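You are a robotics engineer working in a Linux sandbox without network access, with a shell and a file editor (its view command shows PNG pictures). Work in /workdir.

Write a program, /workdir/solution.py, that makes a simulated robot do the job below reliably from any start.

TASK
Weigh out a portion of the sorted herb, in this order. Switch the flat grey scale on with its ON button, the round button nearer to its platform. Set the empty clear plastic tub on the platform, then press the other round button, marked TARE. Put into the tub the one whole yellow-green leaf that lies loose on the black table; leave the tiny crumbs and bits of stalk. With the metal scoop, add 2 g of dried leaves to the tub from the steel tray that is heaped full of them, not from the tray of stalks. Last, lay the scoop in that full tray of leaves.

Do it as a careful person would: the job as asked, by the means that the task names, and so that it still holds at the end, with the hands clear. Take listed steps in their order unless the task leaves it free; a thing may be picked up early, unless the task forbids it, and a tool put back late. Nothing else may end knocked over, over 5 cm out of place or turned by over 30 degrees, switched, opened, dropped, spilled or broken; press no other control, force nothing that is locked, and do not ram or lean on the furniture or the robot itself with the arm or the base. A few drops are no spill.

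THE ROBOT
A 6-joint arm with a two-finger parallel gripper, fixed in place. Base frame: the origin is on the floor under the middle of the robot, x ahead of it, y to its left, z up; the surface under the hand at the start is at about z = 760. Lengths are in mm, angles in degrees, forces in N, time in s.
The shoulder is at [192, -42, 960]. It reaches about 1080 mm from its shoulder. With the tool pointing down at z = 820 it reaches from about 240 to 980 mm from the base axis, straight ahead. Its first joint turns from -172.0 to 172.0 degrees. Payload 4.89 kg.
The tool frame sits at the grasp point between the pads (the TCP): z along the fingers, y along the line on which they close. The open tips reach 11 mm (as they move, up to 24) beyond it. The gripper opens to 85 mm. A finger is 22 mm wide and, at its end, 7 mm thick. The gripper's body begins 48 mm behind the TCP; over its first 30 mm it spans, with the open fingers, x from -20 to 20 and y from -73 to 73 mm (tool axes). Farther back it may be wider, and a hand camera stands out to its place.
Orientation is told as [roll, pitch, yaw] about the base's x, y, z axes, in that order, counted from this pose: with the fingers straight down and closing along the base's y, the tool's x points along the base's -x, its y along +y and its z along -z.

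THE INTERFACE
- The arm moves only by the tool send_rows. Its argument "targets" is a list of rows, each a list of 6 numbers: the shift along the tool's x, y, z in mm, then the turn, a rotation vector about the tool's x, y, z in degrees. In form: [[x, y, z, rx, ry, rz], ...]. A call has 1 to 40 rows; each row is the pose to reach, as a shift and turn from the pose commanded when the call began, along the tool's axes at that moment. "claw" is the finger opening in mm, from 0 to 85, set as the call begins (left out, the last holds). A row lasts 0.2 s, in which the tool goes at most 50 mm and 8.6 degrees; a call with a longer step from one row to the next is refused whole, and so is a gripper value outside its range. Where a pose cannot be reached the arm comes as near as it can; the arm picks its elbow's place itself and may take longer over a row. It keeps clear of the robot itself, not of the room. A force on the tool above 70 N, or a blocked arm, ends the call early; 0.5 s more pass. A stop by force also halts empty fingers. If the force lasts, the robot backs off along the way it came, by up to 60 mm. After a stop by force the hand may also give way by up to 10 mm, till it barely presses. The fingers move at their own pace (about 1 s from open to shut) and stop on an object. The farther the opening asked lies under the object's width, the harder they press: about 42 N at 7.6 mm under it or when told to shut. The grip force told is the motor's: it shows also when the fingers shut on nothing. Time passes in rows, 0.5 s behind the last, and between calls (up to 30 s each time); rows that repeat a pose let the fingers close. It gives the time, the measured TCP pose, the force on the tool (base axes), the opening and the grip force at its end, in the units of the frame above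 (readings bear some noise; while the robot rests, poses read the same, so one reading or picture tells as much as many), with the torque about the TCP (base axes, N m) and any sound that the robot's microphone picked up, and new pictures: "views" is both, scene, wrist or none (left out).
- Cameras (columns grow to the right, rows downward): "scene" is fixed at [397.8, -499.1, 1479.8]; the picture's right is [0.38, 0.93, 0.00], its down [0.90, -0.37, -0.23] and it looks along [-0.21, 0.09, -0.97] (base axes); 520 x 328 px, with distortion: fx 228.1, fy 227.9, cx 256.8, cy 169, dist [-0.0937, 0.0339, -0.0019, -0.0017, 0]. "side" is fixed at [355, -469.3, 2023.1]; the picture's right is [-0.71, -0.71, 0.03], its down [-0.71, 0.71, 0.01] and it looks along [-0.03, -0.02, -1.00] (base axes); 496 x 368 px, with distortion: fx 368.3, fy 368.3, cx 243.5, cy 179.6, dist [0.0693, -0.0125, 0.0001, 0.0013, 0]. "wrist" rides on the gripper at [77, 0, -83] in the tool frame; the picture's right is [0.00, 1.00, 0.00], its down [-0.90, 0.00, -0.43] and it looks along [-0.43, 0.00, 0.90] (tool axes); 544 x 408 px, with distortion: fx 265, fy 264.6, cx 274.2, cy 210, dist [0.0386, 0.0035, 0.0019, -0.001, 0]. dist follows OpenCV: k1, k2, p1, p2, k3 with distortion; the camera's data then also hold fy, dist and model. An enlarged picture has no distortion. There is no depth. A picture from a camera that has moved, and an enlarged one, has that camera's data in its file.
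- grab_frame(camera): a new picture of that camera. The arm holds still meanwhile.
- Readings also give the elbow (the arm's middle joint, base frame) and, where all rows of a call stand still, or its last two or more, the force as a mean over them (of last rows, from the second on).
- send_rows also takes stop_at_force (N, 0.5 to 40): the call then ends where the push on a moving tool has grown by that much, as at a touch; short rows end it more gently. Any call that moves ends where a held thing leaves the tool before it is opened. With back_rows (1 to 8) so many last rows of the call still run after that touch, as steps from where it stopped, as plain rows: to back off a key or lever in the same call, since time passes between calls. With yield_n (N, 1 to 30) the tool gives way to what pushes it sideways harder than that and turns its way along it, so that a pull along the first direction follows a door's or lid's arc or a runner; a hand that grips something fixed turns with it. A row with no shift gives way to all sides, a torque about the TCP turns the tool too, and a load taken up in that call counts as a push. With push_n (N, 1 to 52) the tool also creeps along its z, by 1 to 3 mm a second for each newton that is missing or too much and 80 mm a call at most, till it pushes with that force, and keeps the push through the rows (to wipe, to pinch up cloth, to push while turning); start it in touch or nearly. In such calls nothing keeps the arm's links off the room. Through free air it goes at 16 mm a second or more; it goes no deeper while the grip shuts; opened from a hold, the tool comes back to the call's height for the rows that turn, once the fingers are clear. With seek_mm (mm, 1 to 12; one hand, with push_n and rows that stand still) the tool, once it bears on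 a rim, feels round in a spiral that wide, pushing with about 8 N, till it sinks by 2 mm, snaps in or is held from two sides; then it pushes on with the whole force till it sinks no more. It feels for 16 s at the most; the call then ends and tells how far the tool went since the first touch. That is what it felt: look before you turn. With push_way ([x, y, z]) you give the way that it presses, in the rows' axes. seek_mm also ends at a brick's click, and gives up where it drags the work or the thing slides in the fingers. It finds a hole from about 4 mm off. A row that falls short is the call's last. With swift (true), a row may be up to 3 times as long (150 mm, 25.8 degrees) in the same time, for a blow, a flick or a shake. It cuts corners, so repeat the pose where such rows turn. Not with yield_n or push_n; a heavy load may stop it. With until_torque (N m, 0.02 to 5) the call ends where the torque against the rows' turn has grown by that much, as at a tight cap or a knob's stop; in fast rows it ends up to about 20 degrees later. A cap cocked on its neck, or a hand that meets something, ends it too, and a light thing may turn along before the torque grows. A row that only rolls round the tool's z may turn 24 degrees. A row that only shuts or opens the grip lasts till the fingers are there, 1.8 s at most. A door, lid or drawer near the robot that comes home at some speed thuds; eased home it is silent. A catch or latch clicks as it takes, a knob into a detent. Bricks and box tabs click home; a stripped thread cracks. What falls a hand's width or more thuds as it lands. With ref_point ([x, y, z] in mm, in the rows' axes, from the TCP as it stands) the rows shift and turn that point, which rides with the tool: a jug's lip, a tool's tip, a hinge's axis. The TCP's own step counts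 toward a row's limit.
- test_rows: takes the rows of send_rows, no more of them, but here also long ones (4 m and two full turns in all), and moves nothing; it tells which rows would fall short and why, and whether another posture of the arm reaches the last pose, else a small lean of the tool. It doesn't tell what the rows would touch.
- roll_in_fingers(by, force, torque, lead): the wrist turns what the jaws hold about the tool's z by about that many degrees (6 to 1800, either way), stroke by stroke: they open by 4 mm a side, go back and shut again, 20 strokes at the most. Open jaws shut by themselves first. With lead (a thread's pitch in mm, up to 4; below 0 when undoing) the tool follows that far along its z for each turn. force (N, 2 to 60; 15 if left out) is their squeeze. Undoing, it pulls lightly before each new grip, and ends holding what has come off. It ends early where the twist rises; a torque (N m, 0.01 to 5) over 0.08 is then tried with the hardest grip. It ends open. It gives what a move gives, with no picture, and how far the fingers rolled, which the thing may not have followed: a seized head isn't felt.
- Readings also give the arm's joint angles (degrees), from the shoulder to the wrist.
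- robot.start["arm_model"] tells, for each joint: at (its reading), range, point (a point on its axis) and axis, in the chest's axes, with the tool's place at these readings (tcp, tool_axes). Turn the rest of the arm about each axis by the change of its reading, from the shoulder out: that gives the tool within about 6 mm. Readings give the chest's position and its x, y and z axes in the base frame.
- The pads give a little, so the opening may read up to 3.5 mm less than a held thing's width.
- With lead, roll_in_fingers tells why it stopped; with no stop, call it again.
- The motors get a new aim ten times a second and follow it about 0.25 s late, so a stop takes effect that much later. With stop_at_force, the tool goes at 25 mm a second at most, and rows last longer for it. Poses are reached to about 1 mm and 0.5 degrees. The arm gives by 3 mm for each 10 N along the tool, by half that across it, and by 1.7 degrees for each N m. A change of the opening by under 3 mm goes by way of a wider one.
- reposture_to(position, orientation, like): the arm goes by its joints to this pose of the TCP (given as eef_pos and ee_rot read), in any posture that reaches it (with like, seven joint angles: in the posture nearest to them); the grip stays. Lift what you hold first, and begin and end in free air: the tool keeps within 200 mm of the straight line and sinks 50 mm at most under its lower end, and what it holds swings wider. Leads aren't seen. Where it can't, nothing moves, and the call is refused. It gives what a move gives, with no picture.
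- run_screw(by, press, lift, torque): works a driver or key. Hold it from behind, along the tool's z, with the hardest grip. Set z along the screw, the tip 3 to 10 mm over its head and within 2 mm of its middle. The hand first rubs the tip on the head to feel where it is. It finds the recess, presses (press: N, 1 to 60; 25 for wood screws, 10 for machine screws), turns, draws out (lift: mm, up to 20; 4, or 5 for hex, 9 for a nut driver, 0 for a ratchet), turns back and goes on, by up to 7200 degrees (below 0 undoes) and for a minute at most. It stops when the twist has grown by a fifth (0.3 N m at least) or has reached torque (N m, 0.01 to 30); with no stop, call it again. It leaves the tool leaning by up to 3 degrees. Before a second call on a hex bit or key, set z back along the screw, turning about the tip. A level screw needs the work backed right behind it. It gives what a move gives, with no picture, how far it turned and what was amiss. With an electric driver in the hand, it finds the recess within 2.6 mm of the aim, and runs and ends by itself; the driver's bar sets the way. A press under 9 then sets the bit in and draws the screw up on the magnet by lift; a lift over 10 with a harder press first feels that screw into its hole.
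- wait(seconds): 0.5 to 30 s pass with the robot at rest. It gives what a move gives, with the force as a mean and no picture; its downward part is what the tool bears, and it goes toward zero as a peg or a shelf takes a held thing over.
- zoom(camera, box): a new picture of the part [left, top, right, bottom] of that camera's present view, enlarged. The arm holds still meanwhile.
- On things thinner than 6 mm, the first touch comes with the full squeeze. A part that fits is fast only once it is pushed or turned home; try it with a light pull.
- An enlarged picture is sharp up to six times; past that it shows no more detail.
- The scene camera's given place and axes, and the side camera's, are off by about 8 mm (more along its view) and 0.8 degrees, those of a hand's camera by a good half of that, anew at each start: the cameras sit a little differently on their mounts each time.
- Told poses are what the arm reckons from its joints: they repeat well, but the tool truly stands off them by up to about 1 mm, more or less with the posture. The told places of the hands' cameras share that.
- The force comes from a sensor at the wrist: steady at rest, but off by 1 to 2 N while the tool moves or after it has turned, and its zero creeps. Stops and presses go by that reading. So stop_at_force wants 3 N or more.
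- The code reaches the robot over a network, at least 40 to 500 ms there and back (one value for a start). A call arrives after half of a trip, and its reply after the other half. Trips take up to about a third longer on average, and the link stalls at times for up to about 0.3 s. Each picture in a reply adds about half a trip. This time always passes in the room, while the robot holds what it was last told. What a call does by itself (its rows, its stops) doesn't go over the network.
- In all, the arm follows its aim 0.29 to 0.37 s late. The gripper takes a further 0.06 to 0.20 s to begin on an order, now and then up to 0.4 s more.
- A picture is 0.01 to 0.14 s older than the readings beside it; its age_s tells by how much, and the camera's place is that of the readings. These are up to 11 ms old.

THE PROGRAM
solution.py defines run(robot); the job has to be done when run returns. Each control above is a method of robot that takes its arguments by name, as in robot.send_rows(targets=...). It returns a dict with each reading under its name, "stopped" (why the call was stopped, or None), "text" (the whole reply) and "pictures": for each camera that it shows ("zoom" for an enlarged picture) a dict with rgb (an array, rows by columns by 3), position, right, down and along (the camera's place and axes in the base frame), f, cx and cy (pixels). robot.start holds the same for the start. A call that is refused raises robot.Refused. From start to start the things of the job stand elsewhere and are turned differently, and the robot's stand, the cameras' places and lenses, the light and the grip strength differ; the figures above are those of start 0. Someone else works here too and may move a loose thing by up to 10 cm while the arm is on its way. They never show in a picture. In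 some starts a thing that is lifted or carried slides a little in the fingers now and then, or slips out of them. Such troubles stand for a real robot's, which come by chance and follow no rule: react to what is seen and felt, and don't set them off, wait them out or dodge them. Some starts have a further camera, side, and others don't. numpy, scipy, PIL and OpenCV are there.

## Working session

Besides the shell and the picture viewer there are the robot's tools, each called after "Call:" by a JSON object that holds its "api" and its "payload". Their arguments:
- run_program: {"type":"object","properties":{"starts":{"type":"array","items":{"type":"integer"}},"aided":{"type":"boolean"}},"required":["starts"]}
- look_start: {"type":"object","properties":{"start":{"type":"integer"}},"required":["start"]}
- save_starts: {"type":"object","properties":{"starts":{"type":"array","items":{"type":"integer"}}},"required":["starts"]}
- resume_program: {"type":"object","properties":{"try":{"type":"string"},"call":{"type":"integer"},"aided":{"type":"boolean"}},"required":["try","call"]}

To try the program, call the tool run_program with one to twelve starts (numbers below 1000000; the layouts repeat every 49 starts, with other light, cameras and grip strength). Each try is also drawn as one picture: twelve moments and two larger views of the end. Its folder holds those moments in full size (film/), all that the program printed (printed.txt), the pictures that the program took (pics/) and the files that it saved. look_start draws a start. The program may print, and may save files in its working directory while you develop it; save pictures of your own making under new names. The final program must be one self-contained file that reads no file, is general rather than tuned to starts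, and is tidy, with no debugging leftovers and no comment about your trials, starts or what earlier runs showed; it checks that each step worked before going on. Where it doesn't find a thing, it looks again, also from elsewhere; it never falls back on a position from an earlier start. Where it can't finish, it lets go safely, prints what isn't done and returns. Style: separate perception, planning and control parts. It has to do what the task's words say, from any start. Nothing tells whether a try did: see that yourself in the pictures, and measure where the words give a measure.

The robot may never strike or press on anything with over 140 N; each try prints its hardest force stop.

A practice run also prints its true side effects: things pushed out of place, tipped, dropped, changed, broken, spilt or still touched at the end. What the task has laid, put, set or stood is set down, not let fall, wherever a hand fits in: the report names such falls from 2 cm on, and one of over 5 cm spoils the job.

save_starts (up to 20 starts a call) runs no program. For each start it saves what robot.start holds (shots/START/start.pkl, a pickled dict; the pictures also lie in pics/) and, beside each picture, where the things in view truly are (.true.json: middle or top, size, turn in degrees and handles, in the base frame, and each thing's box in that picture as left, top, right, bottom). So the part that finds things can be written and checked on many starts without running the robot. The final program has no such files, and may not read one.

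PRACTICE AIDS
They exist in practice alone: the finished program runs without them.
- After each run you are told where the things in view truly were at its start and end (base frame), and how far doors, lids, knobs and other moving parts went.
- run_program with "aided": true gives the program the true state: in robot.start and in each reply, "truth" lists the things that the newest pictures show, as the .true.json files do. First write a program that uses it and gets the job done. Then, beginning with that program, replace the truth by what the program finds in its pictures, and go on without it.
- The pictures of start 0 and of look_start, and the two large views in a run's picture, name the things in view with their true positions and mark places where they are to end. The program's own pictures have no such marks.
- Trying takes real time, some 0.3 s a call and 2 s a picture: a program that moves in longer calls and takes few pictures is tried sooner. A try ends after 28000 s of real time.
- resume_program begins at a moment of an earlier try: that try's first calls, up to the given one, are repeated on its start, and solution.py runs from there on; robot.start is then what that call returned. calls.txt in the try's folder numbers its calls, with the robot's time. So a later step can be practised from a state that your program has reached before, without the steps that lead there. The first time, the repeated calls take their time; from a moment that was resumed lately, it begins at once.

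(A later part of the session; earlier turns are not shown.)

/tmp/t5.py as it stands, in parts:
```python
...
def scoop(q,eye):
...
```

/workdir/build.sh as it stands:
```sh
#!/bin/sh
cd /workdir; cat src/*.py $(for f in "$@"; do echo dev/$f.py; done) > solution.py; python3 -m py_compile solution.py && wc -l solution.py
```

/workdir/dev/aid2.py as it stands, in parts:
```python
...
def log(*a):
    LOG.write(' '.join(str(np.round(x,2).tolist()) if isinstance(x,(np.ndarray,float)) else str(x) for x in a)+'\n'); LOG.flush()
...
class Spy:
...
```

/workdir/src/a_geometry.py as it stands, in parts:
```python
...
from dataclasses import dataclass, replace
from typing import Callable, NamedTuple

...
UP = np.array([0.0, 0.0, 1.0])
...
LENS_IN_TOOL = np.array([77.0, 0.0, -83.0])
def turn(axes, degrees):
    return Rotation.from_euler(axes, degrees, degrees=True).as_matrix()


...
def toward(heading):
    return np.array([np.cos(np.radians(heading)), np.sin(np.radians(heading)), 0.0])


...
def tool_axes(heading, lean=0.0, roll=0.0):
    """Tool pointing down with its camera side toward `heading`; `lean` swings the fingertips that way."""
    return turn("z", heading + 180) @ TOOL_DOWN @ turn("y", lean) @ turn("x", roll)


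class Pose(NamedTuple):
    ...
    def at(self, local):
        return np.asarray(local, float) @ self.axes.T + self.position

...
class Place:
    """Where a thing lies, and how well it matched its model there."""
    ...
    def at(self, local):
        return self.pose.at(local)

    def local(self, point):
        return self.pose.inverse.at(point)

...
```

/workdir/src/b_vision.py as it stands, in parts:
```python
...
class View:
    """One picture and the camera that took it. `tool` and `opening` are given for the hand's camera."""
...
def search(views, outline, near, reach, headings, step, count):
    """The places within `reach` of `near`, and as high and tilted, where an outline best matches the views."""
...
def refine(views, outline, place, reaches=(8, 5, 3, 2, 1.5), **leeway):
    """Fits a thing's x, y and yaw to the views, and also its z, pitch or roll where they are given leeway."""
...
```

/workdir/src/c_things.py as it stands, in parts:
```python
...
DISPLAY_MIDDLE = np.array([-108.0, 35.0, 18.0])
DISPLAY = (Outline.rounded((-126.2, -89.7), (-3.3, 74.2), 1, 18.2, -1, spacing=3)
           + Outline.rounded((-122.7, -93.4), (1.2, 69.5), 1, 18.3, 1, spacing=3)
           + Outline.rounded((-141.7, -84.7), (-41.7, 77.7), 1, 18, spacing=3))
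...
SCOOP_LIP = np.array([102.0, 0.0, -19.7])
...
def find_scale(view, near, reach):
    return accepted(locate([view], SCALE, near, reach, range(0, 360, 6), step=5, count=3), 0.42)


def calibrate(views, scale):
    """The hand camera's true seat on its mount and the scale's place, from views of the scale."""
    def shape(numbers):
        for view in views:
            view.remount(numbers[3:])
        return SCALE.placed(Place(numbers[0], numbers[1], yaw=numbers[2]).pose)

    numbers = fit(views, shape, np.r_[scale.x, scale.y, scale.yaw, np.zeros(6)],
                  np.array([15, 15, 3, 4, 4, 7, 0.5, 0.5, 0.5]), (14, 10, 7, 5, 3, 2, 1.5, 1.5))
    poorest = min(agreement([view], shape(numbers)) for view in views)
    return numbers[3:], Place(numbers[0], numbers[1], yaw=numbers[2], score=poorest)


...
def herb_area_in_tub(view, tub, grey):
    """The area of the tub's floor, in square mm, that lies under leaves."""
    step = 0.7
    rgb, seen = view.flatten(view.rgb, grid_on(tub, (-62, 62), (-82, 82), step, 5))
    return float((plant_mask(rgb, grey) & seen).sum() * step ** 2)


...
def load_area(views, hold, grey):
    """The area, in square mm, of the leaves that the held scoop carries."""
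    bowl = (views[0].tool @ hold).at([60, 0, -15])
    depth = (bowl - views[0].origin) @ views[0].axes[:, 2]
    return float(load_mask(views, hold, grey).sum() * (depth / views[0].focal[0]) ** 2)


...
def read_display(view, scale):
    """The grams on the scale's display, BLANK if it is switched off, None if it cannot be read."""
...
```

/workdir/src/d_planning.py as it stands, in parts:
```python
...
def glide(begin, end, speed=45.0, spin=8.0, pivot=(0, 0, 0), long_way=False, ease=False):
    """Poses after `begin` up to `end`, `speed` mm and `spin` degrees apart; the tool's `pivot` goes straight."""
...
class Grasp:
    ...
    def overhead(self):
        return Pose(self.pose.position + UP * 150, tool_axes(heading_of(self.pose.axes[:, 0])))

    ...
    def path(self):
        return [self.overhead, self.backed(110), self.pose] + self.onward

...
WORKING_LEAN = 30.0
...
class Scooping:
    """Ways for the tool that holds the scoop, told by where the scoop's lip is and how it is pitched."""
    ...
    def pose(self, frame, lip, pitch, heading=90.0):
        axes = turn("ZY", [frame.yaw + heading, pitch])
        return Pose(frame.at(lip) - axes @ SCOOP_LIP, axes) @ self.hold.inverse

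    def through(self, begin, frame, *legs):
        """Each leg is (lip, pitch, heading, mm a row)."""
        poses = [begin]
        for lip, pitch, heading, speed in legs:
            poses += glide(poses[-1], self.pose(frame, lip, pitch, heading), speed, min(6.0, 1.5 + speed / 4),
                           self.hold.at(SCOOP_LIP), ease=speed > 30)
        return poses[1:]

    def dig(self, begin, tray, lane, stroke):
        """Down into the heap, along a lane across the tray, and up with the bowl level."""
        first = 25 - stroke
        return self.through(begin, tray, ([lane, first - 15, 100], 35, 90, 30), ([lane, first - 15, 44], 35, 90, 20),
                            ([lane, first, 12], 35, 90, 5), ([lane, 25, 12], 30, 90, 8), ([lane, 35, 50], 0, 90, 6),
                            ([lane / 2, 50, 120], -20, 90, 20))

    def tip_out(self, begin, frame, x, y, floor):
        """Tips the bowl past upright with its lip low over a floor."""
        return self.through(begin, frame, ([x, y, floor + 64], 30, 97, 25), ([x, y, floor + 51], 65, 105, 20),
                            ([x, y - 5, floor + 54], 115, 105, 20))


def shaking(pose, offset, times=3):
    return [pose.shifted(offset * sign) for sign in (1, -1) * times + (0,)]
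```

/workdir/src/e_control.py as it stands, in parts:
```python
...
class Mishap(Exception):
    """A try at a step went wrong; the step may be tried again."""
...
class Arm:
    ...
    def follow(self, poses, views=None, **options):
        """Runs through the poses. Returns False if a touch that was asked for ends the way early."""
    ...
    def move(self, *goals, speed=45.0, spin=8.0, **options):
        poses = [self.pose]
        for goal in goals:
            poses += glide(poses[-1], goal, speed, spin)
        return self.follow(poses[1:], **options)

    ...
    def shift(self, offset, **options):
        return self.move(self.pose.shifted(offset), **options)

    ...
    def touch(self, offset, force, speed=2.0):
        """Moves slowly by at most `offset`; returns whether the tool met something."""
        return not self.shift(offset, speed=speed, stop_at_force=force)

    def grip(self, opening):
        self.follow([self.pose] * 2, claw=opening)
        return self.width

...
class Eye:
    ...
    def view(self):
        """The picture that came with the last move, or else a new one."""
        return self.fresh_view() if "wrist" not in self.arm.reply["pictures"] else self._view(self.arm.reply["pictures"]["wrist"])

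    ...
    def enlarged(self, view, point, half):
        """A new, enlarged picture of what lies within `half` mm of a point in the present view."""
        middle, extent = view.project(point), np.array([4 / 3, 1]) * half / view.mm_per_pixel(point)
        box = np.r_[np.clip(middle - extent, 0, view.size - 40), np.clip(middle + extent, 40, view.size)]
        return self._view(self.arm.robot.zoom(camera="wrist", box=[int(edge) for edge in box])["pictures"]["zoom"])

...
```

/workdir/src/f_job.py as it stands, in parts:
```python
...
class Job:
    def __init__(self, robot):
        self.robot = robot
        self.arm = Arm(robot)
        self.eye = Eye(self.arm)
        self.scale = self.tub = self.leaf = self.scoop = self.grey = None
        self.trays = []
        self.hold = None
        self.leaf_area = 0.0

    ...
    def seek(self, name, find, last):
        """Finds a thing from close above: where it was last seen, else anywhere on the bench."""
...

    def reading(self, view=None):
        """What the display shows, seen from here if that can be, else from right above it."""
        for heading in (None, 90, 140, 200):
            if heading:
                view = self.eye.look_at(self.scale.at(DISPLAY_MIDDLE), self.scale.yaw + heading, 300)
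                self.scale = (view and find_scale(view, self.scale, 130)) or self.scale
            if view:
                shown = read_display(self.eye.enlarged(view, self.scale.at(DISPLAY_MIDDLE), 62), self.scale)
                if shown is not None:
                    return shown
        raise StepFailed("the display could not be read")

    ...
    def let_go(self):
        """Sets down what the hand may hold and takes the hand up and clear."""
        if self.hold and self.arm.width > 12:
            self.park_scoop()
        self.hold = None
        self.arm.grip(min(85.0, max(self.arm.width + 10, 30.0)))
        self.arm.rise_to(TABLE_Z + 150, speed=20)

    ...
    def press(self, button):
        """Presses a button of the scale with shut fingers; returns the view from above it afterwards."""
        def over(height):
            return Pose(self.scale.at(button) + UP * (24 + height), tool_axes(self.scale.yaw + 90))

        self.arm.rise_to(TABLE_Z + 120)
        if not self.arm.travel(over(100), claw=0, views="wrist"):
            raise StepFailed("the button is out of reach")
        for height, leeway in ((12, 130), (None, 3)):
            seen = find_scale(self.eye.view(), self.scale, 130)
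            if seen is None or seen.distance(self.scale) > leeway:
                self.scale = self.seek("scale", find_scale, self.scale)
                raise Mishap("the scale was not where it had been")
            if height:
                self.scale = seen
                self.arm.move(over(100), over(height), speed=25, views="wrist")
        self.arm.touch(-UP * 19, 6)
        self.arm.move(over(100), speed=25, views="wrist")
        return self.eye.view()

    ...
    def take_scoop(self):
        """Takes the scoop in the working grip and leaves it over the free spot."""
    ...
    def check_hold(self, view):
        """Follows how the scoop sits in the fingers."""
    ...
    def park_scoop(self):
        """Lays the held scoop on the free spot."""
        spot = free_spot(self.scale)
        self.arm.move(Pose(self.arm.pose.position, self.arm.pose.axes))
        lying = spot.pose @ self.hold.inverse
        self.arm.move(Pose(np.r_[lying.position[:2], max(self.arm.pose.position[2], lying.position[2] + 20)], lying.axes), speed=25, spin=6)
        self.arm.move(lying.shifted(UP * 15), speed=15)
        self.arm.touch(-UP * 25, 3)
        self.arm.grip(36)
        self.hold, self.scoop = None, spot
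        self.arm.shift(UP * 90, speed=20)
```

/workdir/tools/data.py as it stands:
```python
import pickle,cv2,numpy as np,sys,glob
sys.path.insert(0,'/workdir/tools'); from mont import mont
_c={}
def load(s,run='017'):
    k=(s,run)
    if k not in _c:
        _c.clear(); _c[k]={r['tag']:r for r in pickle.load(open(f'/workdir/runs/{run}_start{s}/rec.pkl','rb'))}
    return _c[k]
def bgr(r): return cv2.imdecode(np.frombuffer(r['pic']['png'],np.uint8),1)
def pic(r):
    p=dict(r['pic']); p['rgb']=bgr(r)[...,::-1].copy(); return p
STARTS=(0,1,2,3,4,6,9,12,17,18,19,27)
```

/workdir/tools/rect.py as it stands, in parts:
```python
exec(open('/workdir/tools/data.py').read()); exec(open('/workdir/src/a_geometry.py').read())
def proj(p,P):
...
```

```bash
cd /workdir && cat tools/mont.py && python3 -c "
import sys; sys.path.insert(0,'tools'); from mont import mont; import cv2
ims=[cv2.imread(f'runs/019_start0/pics/{n}_wrist.png') for n in ('025','027','077','078','082','085')]
import numpy as np
cv2.imwrite('view/a.png',np.vstack([np.hstack(ims[:3]),np.hstack(ims[3:])]))
"; head -70 runs/019_start0/log.txt
```

```text
import sys,cv2,numpy as np
def mont(files,cols,out,scale=1.0,labels=None):
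    ims=[cv2.imread(f) if isinstance(f,str) else f for f in files]
    h=max(i.shape[0] for i in ims); w=max(i.shape[1] for i in ims)
    rows=(len(ims)+cols-1)//cols
    M=np.zeros((rows*h,cols*w,3),np.uint8)
    for k,i in enumerate(ims):
        i=i.copy()
        lab=labels[k] if labels else (files[k][-28:] if isinstance(files[k],str) else str(k))
        cv2.putText(i,lab,(3,14),0,0.45,(0,255,255),1)
        M[(k//cols)*h:(k//cols)*h+i.shape[0],(k%cols)*w:(k%cols)*w+i.shape[1]]=i
    if scale!=1: M=cv2.resize(M,None,fx=scale,fy=scale,interpolation=cv2.INTER_AREA if scale<1 else cv2.INTER_CUBIC)
    cv2.imwrite(out,M)
if __name__=='__main__':
    mont(sys.argv[4:],int(sys.argv[1]),sys.argv[3],float(sys.argv[2]))
0s #0 > survey
2s #2 p1   find_scale = P(272,-632,0 y315 p0 r0 s0.67)
2s #2 p1   find_scale = P(274,-610,0 y315 p0 r0 s0.79)
2s #2 p1   find_scale = P(268,-619,0 y315 p0 r0 s0.83)
2s #2 > study_scale
6s #4 p2   find_scale = P(271,-618,0 y315 p0 r0 s0.87)
9s #6 p3   find_scale = P(267,-622,0 y315 p0 r0 s0.85)
13s #8 p4   find_scale = P(270,-619,0 y315 p0 r0 s0.85)
17s #10 p5   find_scale = P(273,-622,0 y315 p0 r0 s0.82)
19s #12 p6   find_scale = P(273,-622,0 y315 p0 r0 s0.82)
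19s #12 p6   calibrate = [[1.1, 1.2, 0.7, -0.1, -0.7, 0.5],P(270,-622,0 y314 p0 r0 s0.82)]
19s #12 p6   study_scale = True
19s #12 > find_trays
     no: would fall short: row 3 (row 3: joint 3 at its end (1 is at the shoulder); short by 86.0 mm and 18.0 degrees; 
     no: would fall short: row 4, 5, 6, 7, 8 (row 4: joint 6 at its end (1 is at the shoulder); short by 31.0 mm and 19
24s #16 p7   find_trays = [P(662,-599,0 y134 p0 r0 s1.00),P(515,-778,0 y134 p0 r0 s0.25)]
24s #16 > switch_on
28s #18 p8   find_scale = P(269,-623,0 y314 p0 r0 s0.84)
28s #19 p9   read_display = blank
28s #19 > press
30s #21 p10   find_scale = P(271,-623,0 y315 p0 r0 s0.80)
32s #22 p11   find_scale = P(270,-623,0 y314 p0 r0 s0.79)
   stop: stopped in row 10: the force on the tool changed by as much as was asked; the commanded po [191.3, -564.0, 801.2] [0.1, 0.1, 1.2]
    ['heard: click']
37s #24 p12   press = view
39s #26 p13   read_display = 0
39s #26 > place_tub
39s #26 > seek tub
     no: would fall short: row 3 (row 3: joint 3 at its end (1 is at the shoulder); short by 9.0 mm and 2.0 degrees; no
     no: would fall short: row 5, 6, 8 (row 5: joint 6 at its end (1 is at the shoulder); short by 41.0 mm and 33.0 deg
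44s #30 p14   find_tub = P(-15,-788,0 y-51 p-0 r-0 s0.89)
47s #32 p15   find_tub = P(-13,-788,0 y-51 p-0 r-0 s0.87)
47s #32 p15   seek = P(-13,-788,0 y-51 p-0 r-0 s0.87)
47s #32 > tub_is_on_platform
47s #32 p15   tub_is_on_platform = False
47s #32 > close_in tub
     no: would fall short: row 4, 5 (row 4: the arm would meet the robot's body; short by 19.0 mm and 5.0 degrees; anot
     no: would fall short: row 4, 5, 6, 9, 10 (row 4: joint 6 at its end (1 is at the shoulder); short by 8.0 mm and 16
     no: would fall short: row 4, 5 (row 4: the arm would meet the robot's body; short by 19.0 mm and 5.0 degrees; anot
     no: would fall short: row 6, 7, 9, 10 (row 6: joint 6 at its end (1 is at the shoulder); short by 3.0 mm and 38.0 
     no: would fall short: row 2, 3 (row 2: joint 3 at its end (1 is at the shoulder); short by 16.0 mm and 4.0 degrees
     no: would fall short: row 4, 5, 9, 10 (row 4: the arm would meet the robot's body; short by 19.0 mm and 5.0 degree
     no: would fall short: row 4, 5, 6, 9, 10, 14, 15 (row 4: joint 6 at its end (1 is at the shoulder); short by 8.0 m
     no: would fall short: row 4, 5, 6, 7, 8, 9, 10 (row 4: joint 6 at its end (1 is at the shoulder); short by 17.0 mm
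     no: would fall short: row 6, 7, 8, 9, 10, 11 (row 6: joint 6 at its end (1 is at the shoulder); short by 6.0 mm an
     no: would fall short: row 4, 5 (row 4: the arm would meet the robot's body; short by 19.0 mm and 5.0 degrees; anot
     no: would fall short: row 6, 7, 9, 10 (row 6: joint 6 at its end (1 is at the shoulder); short by 3.0 mm and 38.0 
     no: would fall short: row 4, 5, 6, 7, 8, 9, 10, 11 (row 4: joint 6 at its end (1 is at the shoulder); short by 11.
     no: would fall short: row 6, 7, 8, 9, 10, 11, 12 (row 6: joint 6 at its end (1 is at the shoulder); short by 3.0 m
54s #48 p16   find_tub = P(-14,-787,0 y-51 p-0 r-0 s0.73)
58s #49 p17   find_tub = P(-13,-787,0 y-51 p-0 r-0 s0.67)
61s #50 p18   find_tub = P(-13,-787,0 y-51 p-0 r-0 s0.68)
61s #50 p18   close_in = [Grasp(Pose[57.1, -730.7, 804.7][-167.0, -0.0, 128.8] c-44 fTrue),P(-13,-787,0 y-51 p-0 r-0 s0.68)]
63s #51 p18   grip = 7.20
   stop: stopped in row 14: the force on the tool changed by as much as was asked; the commanded po [335.1, -559.8, 825.2] [0.9, -0.1, 1.0]
74s #55 p18   grip = 30.00
76s #56 > seek tub
78s #58 p19   find_tub = P(271,-623,21 y-46 p-0 r-0 s0.77)
78s #58 p19   seek = P(271,-623,21 y-46 p-0 r-0 s0.77)
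78s #58 > tub_is_on_platform
78s #58 p19   tub_is_on_platform = True
78s #58 > tare
82s #60 p20   find_scale = P(269,-623,0 y314 p0 r0 s0.77)
82s #61 p21   read_display = 22
82s #61 > press
85s #63 p22   find_scale = P(270,-624,0 y314 p0 r0 s0.75)
87s #64 p23   find_scale = None
87s #64 > seek scale
92s #67 p24   find_scale = None
95s #69 p25   find_scale = P(271,-621,0 y315 p0 r0 s0.65)
```

View /workdir/view/a.png

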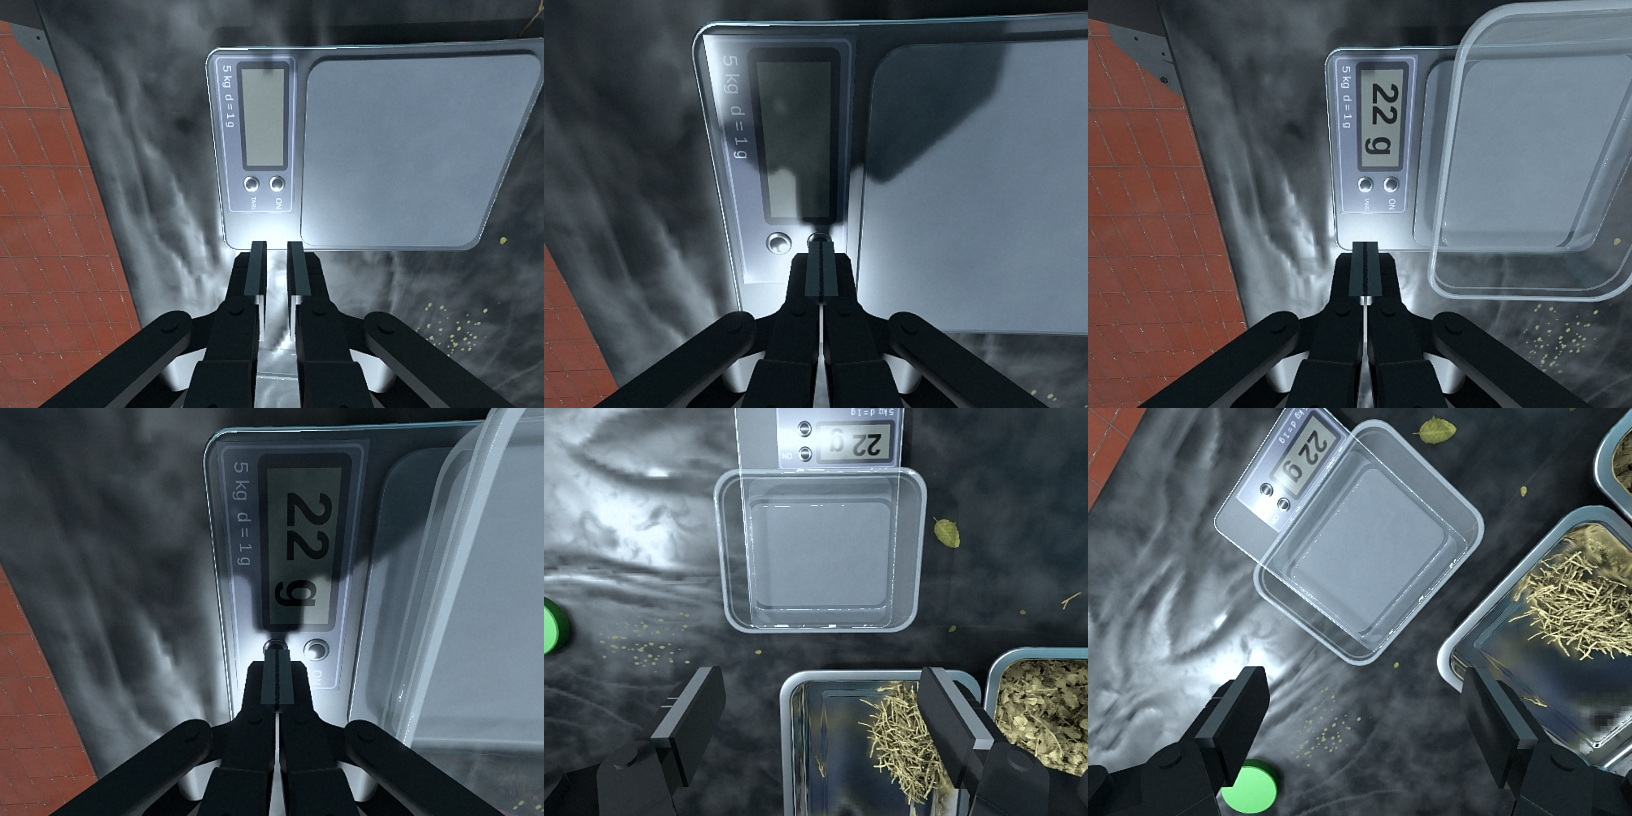

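```bash
cd /workdir && cat > tools/t_disp.py <<'EOF'
exec(open('/workdir/tools/pv.py').read())
import re
def rview(run,n,mount,width=0):
    J=json.load(open(f'{run}/pics/{n}.json')); J['rgb']=cv2.imread(f'{run}/pics/{n}.png')[...,::-1].copy()
    ax=np.column_stack([J['right'],J['down'],J['along']]); 
    C=np.column_stack([[0,1,0],[-0.9026,0,-0.4305],[-0.4305,0,0.9026]])
    R=Rotation.from_matrix(ax@C.T).as_matrix(); tool=Pose(np.array(J['position'])-R@LENS_IN_TOOL,R)
    return View(J,tool,width,mount)
if __name__=='__main__':
  for s in (0,3,7,19,26,35,1,17):
    run=f'runs/019_start{s}'; L=open(run+'/log.txt').read()
    m=re.search(r'calibrate = \[\[(.*?)\],P\((.*?),(.*?),0 y(.*?) ',L); mount=np.array(eval(m[1])); sc=Place(float(m[2]),float(m[3]),yaw=float(m[4]))
    out=[]
    for f in sorted(glob.glob(run+'/pics/*_wrist.json'))[1:]:
        v=rview(run,f.split('/')[-1][:-5],mount)
        l=sc.local(v.tool.position)
        if -125<l[0]<-90 and abs(l[1]+15)<6:
            p=refine([v],DISPLAY,sc,(4,3,2,1.5)); d=np.linalg.norm(p.at(DISPLAY_MIDDLE)-sc.at(DISPLAY_MIDDLE))
            bad=max(refine([v],DISPLAY,replace(sc,x=sc.x+dx,y=sc.y+dy),(4,3,2,1.5)).score for dx,dy in ((20,0),(0,20),(-20,0),(0,-20),(15,15),(-15,15),(15,-15),(-15,-15)))
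            out.append(f'{l[2]:.0f}:{p.score:.2f}/{d:.1f}/{bad:.2f}')
    print(s,out[:6])
EOF
python3 tools/t_disp.py; cat runs/019_start0/pics/078_wrist.json | head -c 700
```

```text
0 ['145:0.78/1.7/0.48', '56:0.77/1.8/0.60', '143:0.69/0.8/0.50', '144:0.80/2.1/0.50', '56:0.78/2.1/0.63', '144:0.81/1.9/0.49']
3 ['143:0.77/1.6/0.47', '55:0.74/1.5/0.58', '143:0.76/1.6/0.49', '144:0.77/1.7/0.47', '55:0.75/2.0/0.59', '144:0.76/1.6/0.47']
7 ['144:0.69/0.3/0.52', '56:0.78/2.0/0.65', '143:0.69/0.3/0.52', '144:0.79/1.9/0.51', '56:0.80/2.4/0.66', '144:0.69/0.5/0.51']
19 ['221:0.84/0.4/0.52', '143:0.77/0.3/0.51', '56:0.75/0.6/0.60', '143:0.77/0.4/0.51', '144:0.77/0.5/0.49', '55:0.75/0.6/0.60']
26 ['143:0.75/0.3/0.47', '56:0.77/0.5/0.59', '143:0.80/0.5/0.51', '144:0.78/0.5/0.48', '55:0.77/0.7/0.57', '144:0.77/0.7/0.49']
35 ['220:0.83/1.2/0.50', '144:0.77/1.4/0.48', '55:0.76/1.8/0.58', '143:0.77/1.4/0.49', '221:0.84/1.1/0.52', '144:0.78/1.3/0.48']
1 ['144:0.77/0.7/0.46', '56:0.73/0.3/0.57', '221:0.82/0.3/0.50', '144:0.77/0.3/0.48', '56:0.74/0.3/0.56', '143:0.77/0.6/0.49']
17 ['143:0.76/0.9/0.51', '55:0.71/1.0/0.60', '143:0.76/0.8/0.52', '144:0.75/0.6/0.49', '56:0.71/0.7/0.57', '144:0.75/1.3/0.52']
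{"position": [231.2, -494.5, 899.2], "right": [0.7021, -0.7121, -0.0045], "down": [-0.6422, -0.6359, 0.4281], "along": [-0.3076, -0.2977, -0.9037], "f": 265.0, "cx": 274.2, "cy": 210.0, "fy": 264.6, "dist": [0.0386, 0.0035, 0.0019, -0.001, 0], "model": "radial", "age_s": 0.1}
```

```bash
cd /workdir && ls runs | grep 016 && python3 tools/mont.py 4 0.8 view/a.png $(for s in $(ls runs | grep 016 | head -3); do ls runs/$s/c0_a_load.png runs/$s/c0_d_zoom.png runs/$s/c1_a_load.png runs/$s/c1_d_zoom.png; done)
```

```text
016_start10
016_start12
016_start13
016_start19
016_start22
016_start24
016_start27
016_start4
```

View /workdir/view/a.png

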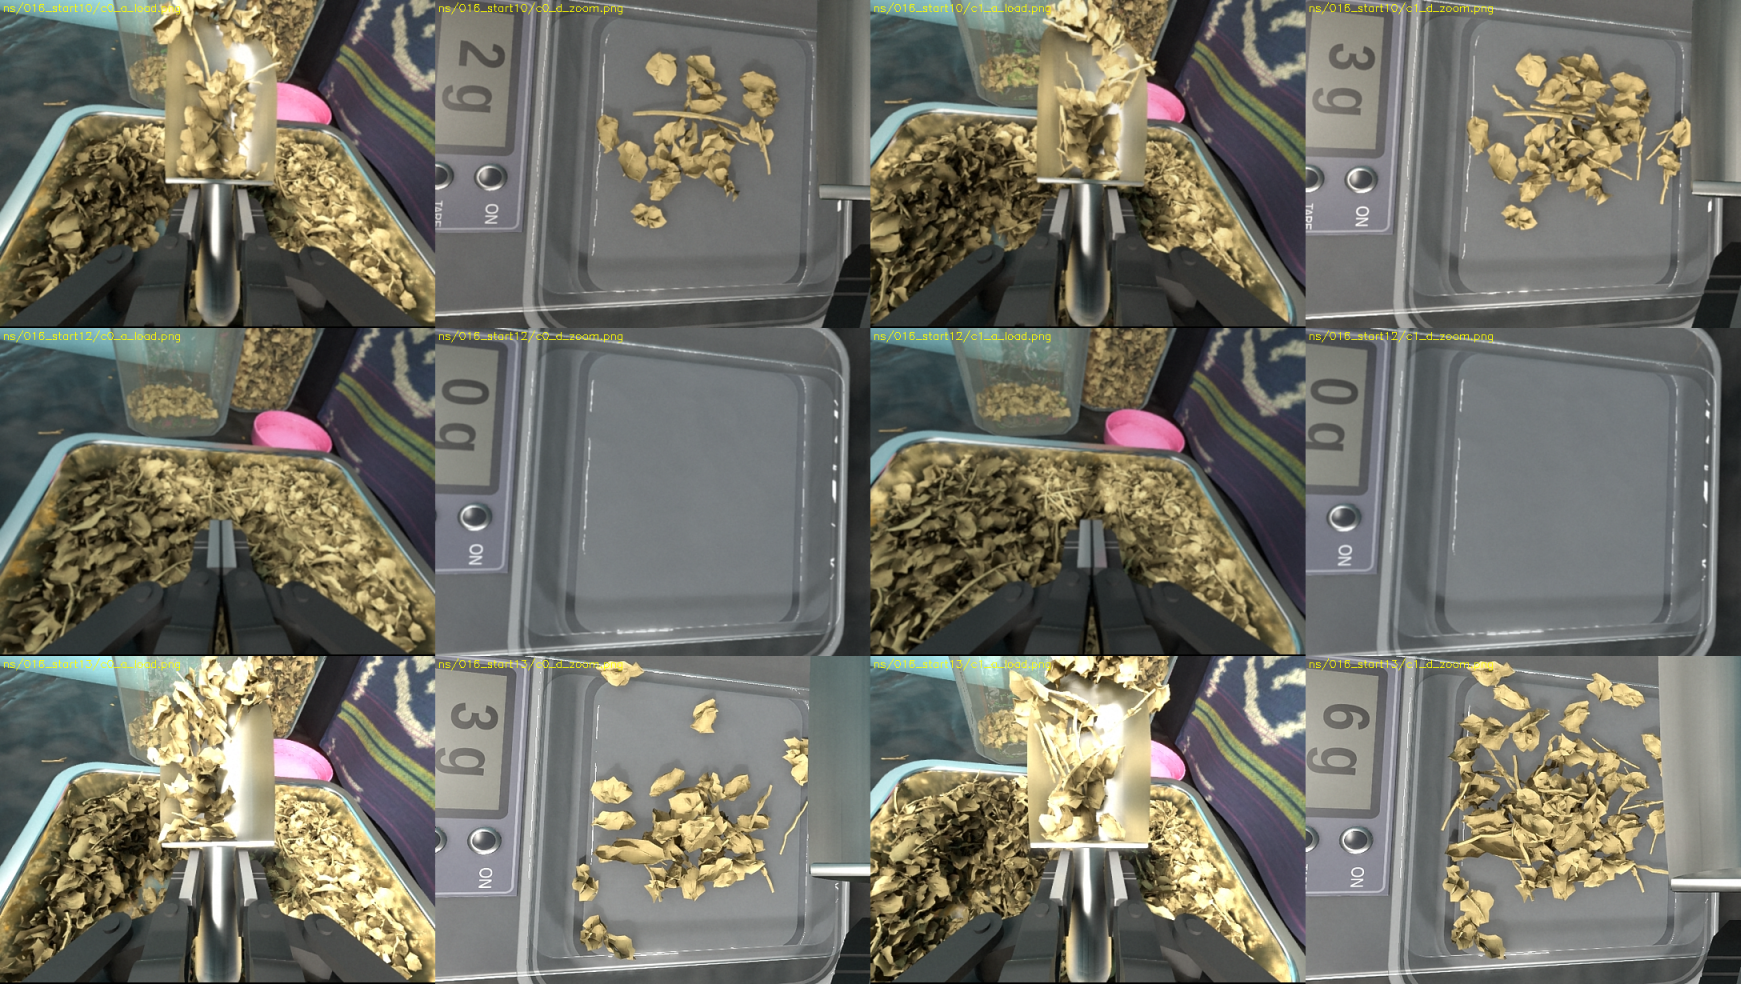

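```bash
cd /workdir && python3 tools/mont.py 5 0.62 view/a.png $(for s in 016_start10 016_start13 016_start4 016_start27; do ls runs/$s/c0_a_load.png runs/$s/c0_b_65.png runs/$s/c0_c_look.png runs/$s/c1_a_load.png runs/$s/c1_b_65.png; done); cat runs/016_start10/calls.txt | sed -n 30,62p | cut -c1-150
```

```text
30 68.8 s send_rows
31 70.8 s send_rows
32 76.3 s send_rows
33 85.5 s send_rows
34 87.7 s send_rows
35 95.5 s send_rows
36 98.6 s send_rows
37 101.2 s send_rows
38 103.7 s send_rows
39 108.6 s send_rows
40 111.0 s send_rows
41 113.8 s send_rows
42 117.4 s send_rows
43 120.0 s send_rows
44 124.3 s send_rows
45 126.9 s send_rows
46 127.7 s zoom
47 131.9 s send_rows
48 133.9 s send_rows
49 139.5 s send_rows
50 148.7 s send_rows
51 150.8 s send_rows
52 158.6 s send_rows
53 161.6 s send_rows
54 164.1 s send_rows
55 166.6 s send_rows
56 171.7 s send_rows
57 174.2 s send_rows
58 177.0 s send_rows
59 180.5 s send_rows
60 183.0 s send_rows
61 187.4 s send_rows
62 190.0 s send_rows
```

View /workdir/view/a.png

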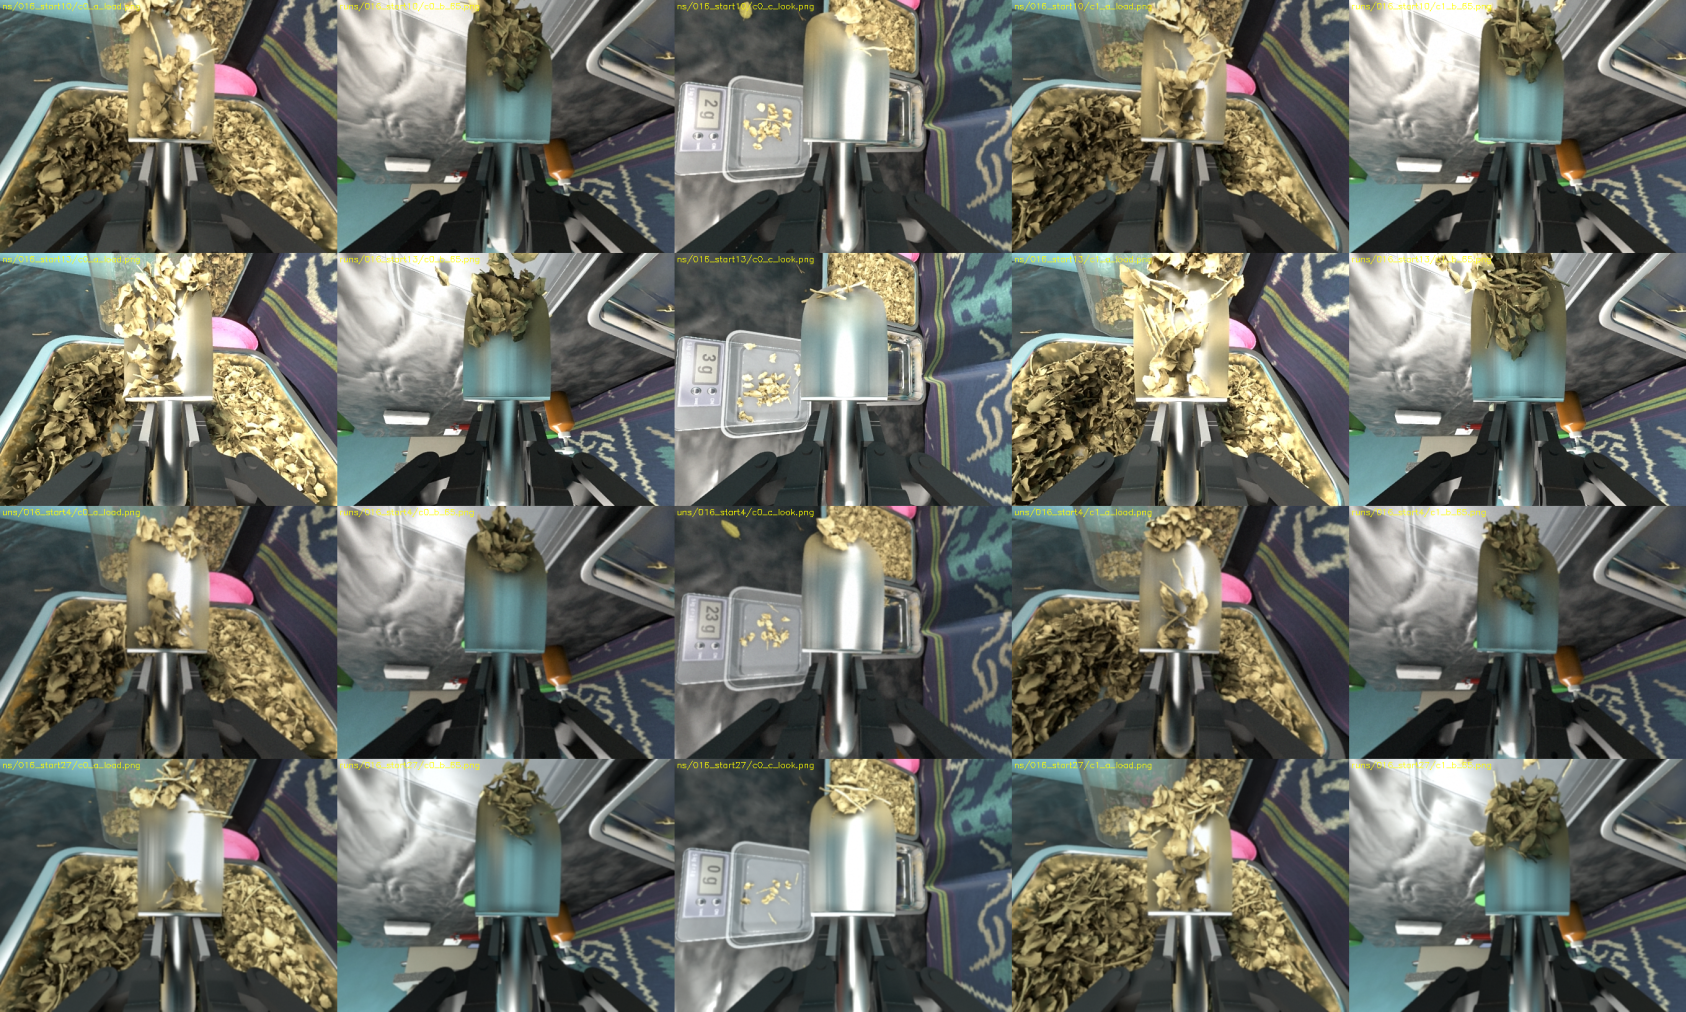

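```bash
cd /workdir && python3 - <<'EOF'
import re
def sub(f,a,b,n=1):
    s=open(f).read(); assert a in s,(f,a); open(f,'w').write(s.replace(a,b,n))
sub('src/a_geometry.py','from typing import Callable, NamedTuple','from typing import NamedTuple')
sub('src/c_things.py','''def calibrate(views''','''def display_in_place(view, scale):
    seen = refine([view], DISPLAY, scale, (4, 3, 2, 1.5))
    return seen.score > 0.55 and np.linalg.norm(seen.at(DISPLAY_MIDDLE) - scale.at(DISPLAY_MIDDLE)) < 4


def calibrate(views''')
s=open('src/f_job.py').read()
a=s.index('        for height, leeway in ((12, 130), (None, 3)):'); b=s.index('        self.arm.touch(-UP * 19, 6)')
s=s[:a]+'''        self.check_scale(self.eye.view())
        self.arm.move(over(12), speed=25, views="wrist")
        self.check_scale(self.eye.view())
'''+s[b:]
s=s.replace('''                self.scale = (view and find_scale(view, self.scale, 130)) or self.scale
''','''                if view and not display_in_place(view, self.scale):
                    self.scale = find_scale(view, self.scale, 130) or self.scale
''')
s=s.replace('''    def reading(self, view=None):''','''    def check_scale(self, view):
        if not display_in_place(view, self.scale):
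            self.scale = self.seek("scale", find_scale, self.scale)
            raise Mishap("the scale was not where it had been")

    def reading(self, view=None):''')
s=s.replace('''        self.arm.move(Pose(self.arm.pose.position, self.arm.pose.axes))
''','')
s=s.replace("        self.hold = None\n        self.leaf_area","        self.hold = self.working_hold = None\n        self.leaf_area")
open('src/f_job.py','w').write(s)
sub('src/d_planning.py','''def shaking(''','''def weighing_pose(scale):
    """From here the camera sees the display and the tub's floor beside the held scoop."""
    return Pose(scale.at([30, -47, 310]), turn("z", scale.yaw + 90) @ turn("x", -26) @ tool_axes(0, WORKING_LEAN))


def shaking(''')
EOF
cat >> dev/aid2.py <<'EOF'
REC=[]
_vinit=View.__init__
def _vi(s,picture,tool=None,opening=85.0,mount=np.zeros(6)):
    _vinit(s,picture,tool,opening,mount); s.args=({k:v for k,v in picture.items() if k!='rgb'},tool and tuple(tool),opening,mount)
View.__init__=_vi
def keep(tag,v,**k):
    k={n:(('Place',vars(x)) if isinstance(x,Place) else ('Pose',tuple(x)) if isinstance(x,Pose) else x) for n,x in k.items()}
    REC.append(dict(tag=tag,png=cv2.imencode('.png',v.rgb[...,::-1])[1].tobytes(),args=v.args,**k))
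    pickle.dump(REC,open('rec.pkl','wb'))
EOF
cat > dev/r2.py <<'EOF'
def run(robot):
    job=Job(Spy(robot)); arm=job.arm; eye=job.eye
    seed=int(abs(robot.start['eef_pos'][0])*10); rng=np.random.default_rng(seed)
    tare=seed%2==0
    try:
        for step in (job.survey,job.switch_on,job.place_tub)+((job.tare,) if tare else ())+(job.add_leaf,job.take_scoop): step()
        S,Y=job.scale,job.trays[0]; out=[]
        def K(tag,v,**k): keep(tag,v,hold=job.hold,scale=S,tub=job.tub,tray=Y,grey=job.grey,**k); return v
        def weigh(tag,**k):
            arm.follow(glide(arm.pose,weighing_pose(S),35,7,ease=True),views='wrist'); v=K(tag+'_look',eye.view())
            z=eye.enlarged(v,S.at([-45,0,23]),100); g=read_display(z,S); a=herb_area_in_tub(z,job.tub,job.grey); K(tag+'_zoom',z,shown=g,area=a,**k)
            return g,a
        g,a=weigh('c'); out.append((g,round(a)))
        for k in range(9):
            try:
                if job.hold is None: job.take_scoop()
                sc=Scooping(job.hold); lane=[-60,0,-95,-30,30,-60,0,-95,-30][k]; stroke=int(rng.choice([15,22,30,40]))
                arm.follow(sc.dig(arm.pose,Y,lane,stroke))
                arm.follow(shaking(arm.pose,toward(Y.yaw+90)*20),swift=True)
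                vs=[]
                for dx in (-15,15):
                    arm.follow(sc.through(arm.pose,Y,([lane/2+dx,40,150],-5,90,20)),views='wrist'); vs.append(K(f'c{k}_tray{dx}',eye.view()))
                job.check_hold(vs[-1]); sc=Scooping(job.hold); la=load_area(vs,job.hold,job.grey)
                arm.follow(sc.through(arm.pose,S,([40,230,140],-5,90,35)),views='wrist'); K(f'c{k}_bare',eye.view())
                x,y=[(5,0),(5,-30),(-15,-15),(20,-15)][k%4]
                arm.follow(sc.through(arm.pose,S,([x,y+10,130],-5,90,35)),views='wrist'); job.check_hold(K(f'c{k}_hover',eye.view())); sc=Scooping(job.hold)
                arm.follow(sc.tip_out(arm.pose,S,x,y,21))
                arm.follow(shaking(arm.pose,toward(S.yaw+105)*10),swift=True)
                arm.follow(sc.through(arm.pose,S,([x,y+10,130],10,92,25)))
                g,a=weigh(f'c{k}',stroke=stroke,load=la); out.append((stroke,round(la),g,round(a)))
                if isinstance(g,int) and g>=(3 if tare else 25): break
            except Mishap as m:
                log('mishap',m); out.append(str(m)); job.let_go()
        print('tare' if tare else 'no tare',out)
        if job.hold:
            sc=Scooping(job.hold)
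            arm.follow(sc.through(arm.pose,Y,([45,40,110],0,35,35),([45,40,50],0,35,20)))
            arm.touch(-UP*36,4,speed=4); log('laid at',Y.local((arm.pose@job.hold).at(SCOOP_LIP)),arm.reply['wrist_force'])
            arm.grip(35); arm.shift(UP*150,speed=15,views='wrist'); K('laid',eye.view())
        print('done',Spy.now,Spy.n,Spy.npic)
    except (StepFailed,Mishap) as e: print('FAILED',e,Spy.now)
EOF
./build.sh aid2 r2; python3 - <<'EOF'
import pickle
print([(s,int(abs(pickle.load(open(f'/workdir/shots/{s}/start.pkl','rb'))['eef_pos'][0])*10)%2) for s in (0,3,7,19,26,35,1,17,29,22,10,13)])
EOF
```

```text
1364 solution.py
[(0, 1), (3, 1), (7, 1), (19, 0), (26, 0), (35, 1), (1, 1), (17, 0), (29, 0), (22, 0), (10, 0), (13, 1)]
```

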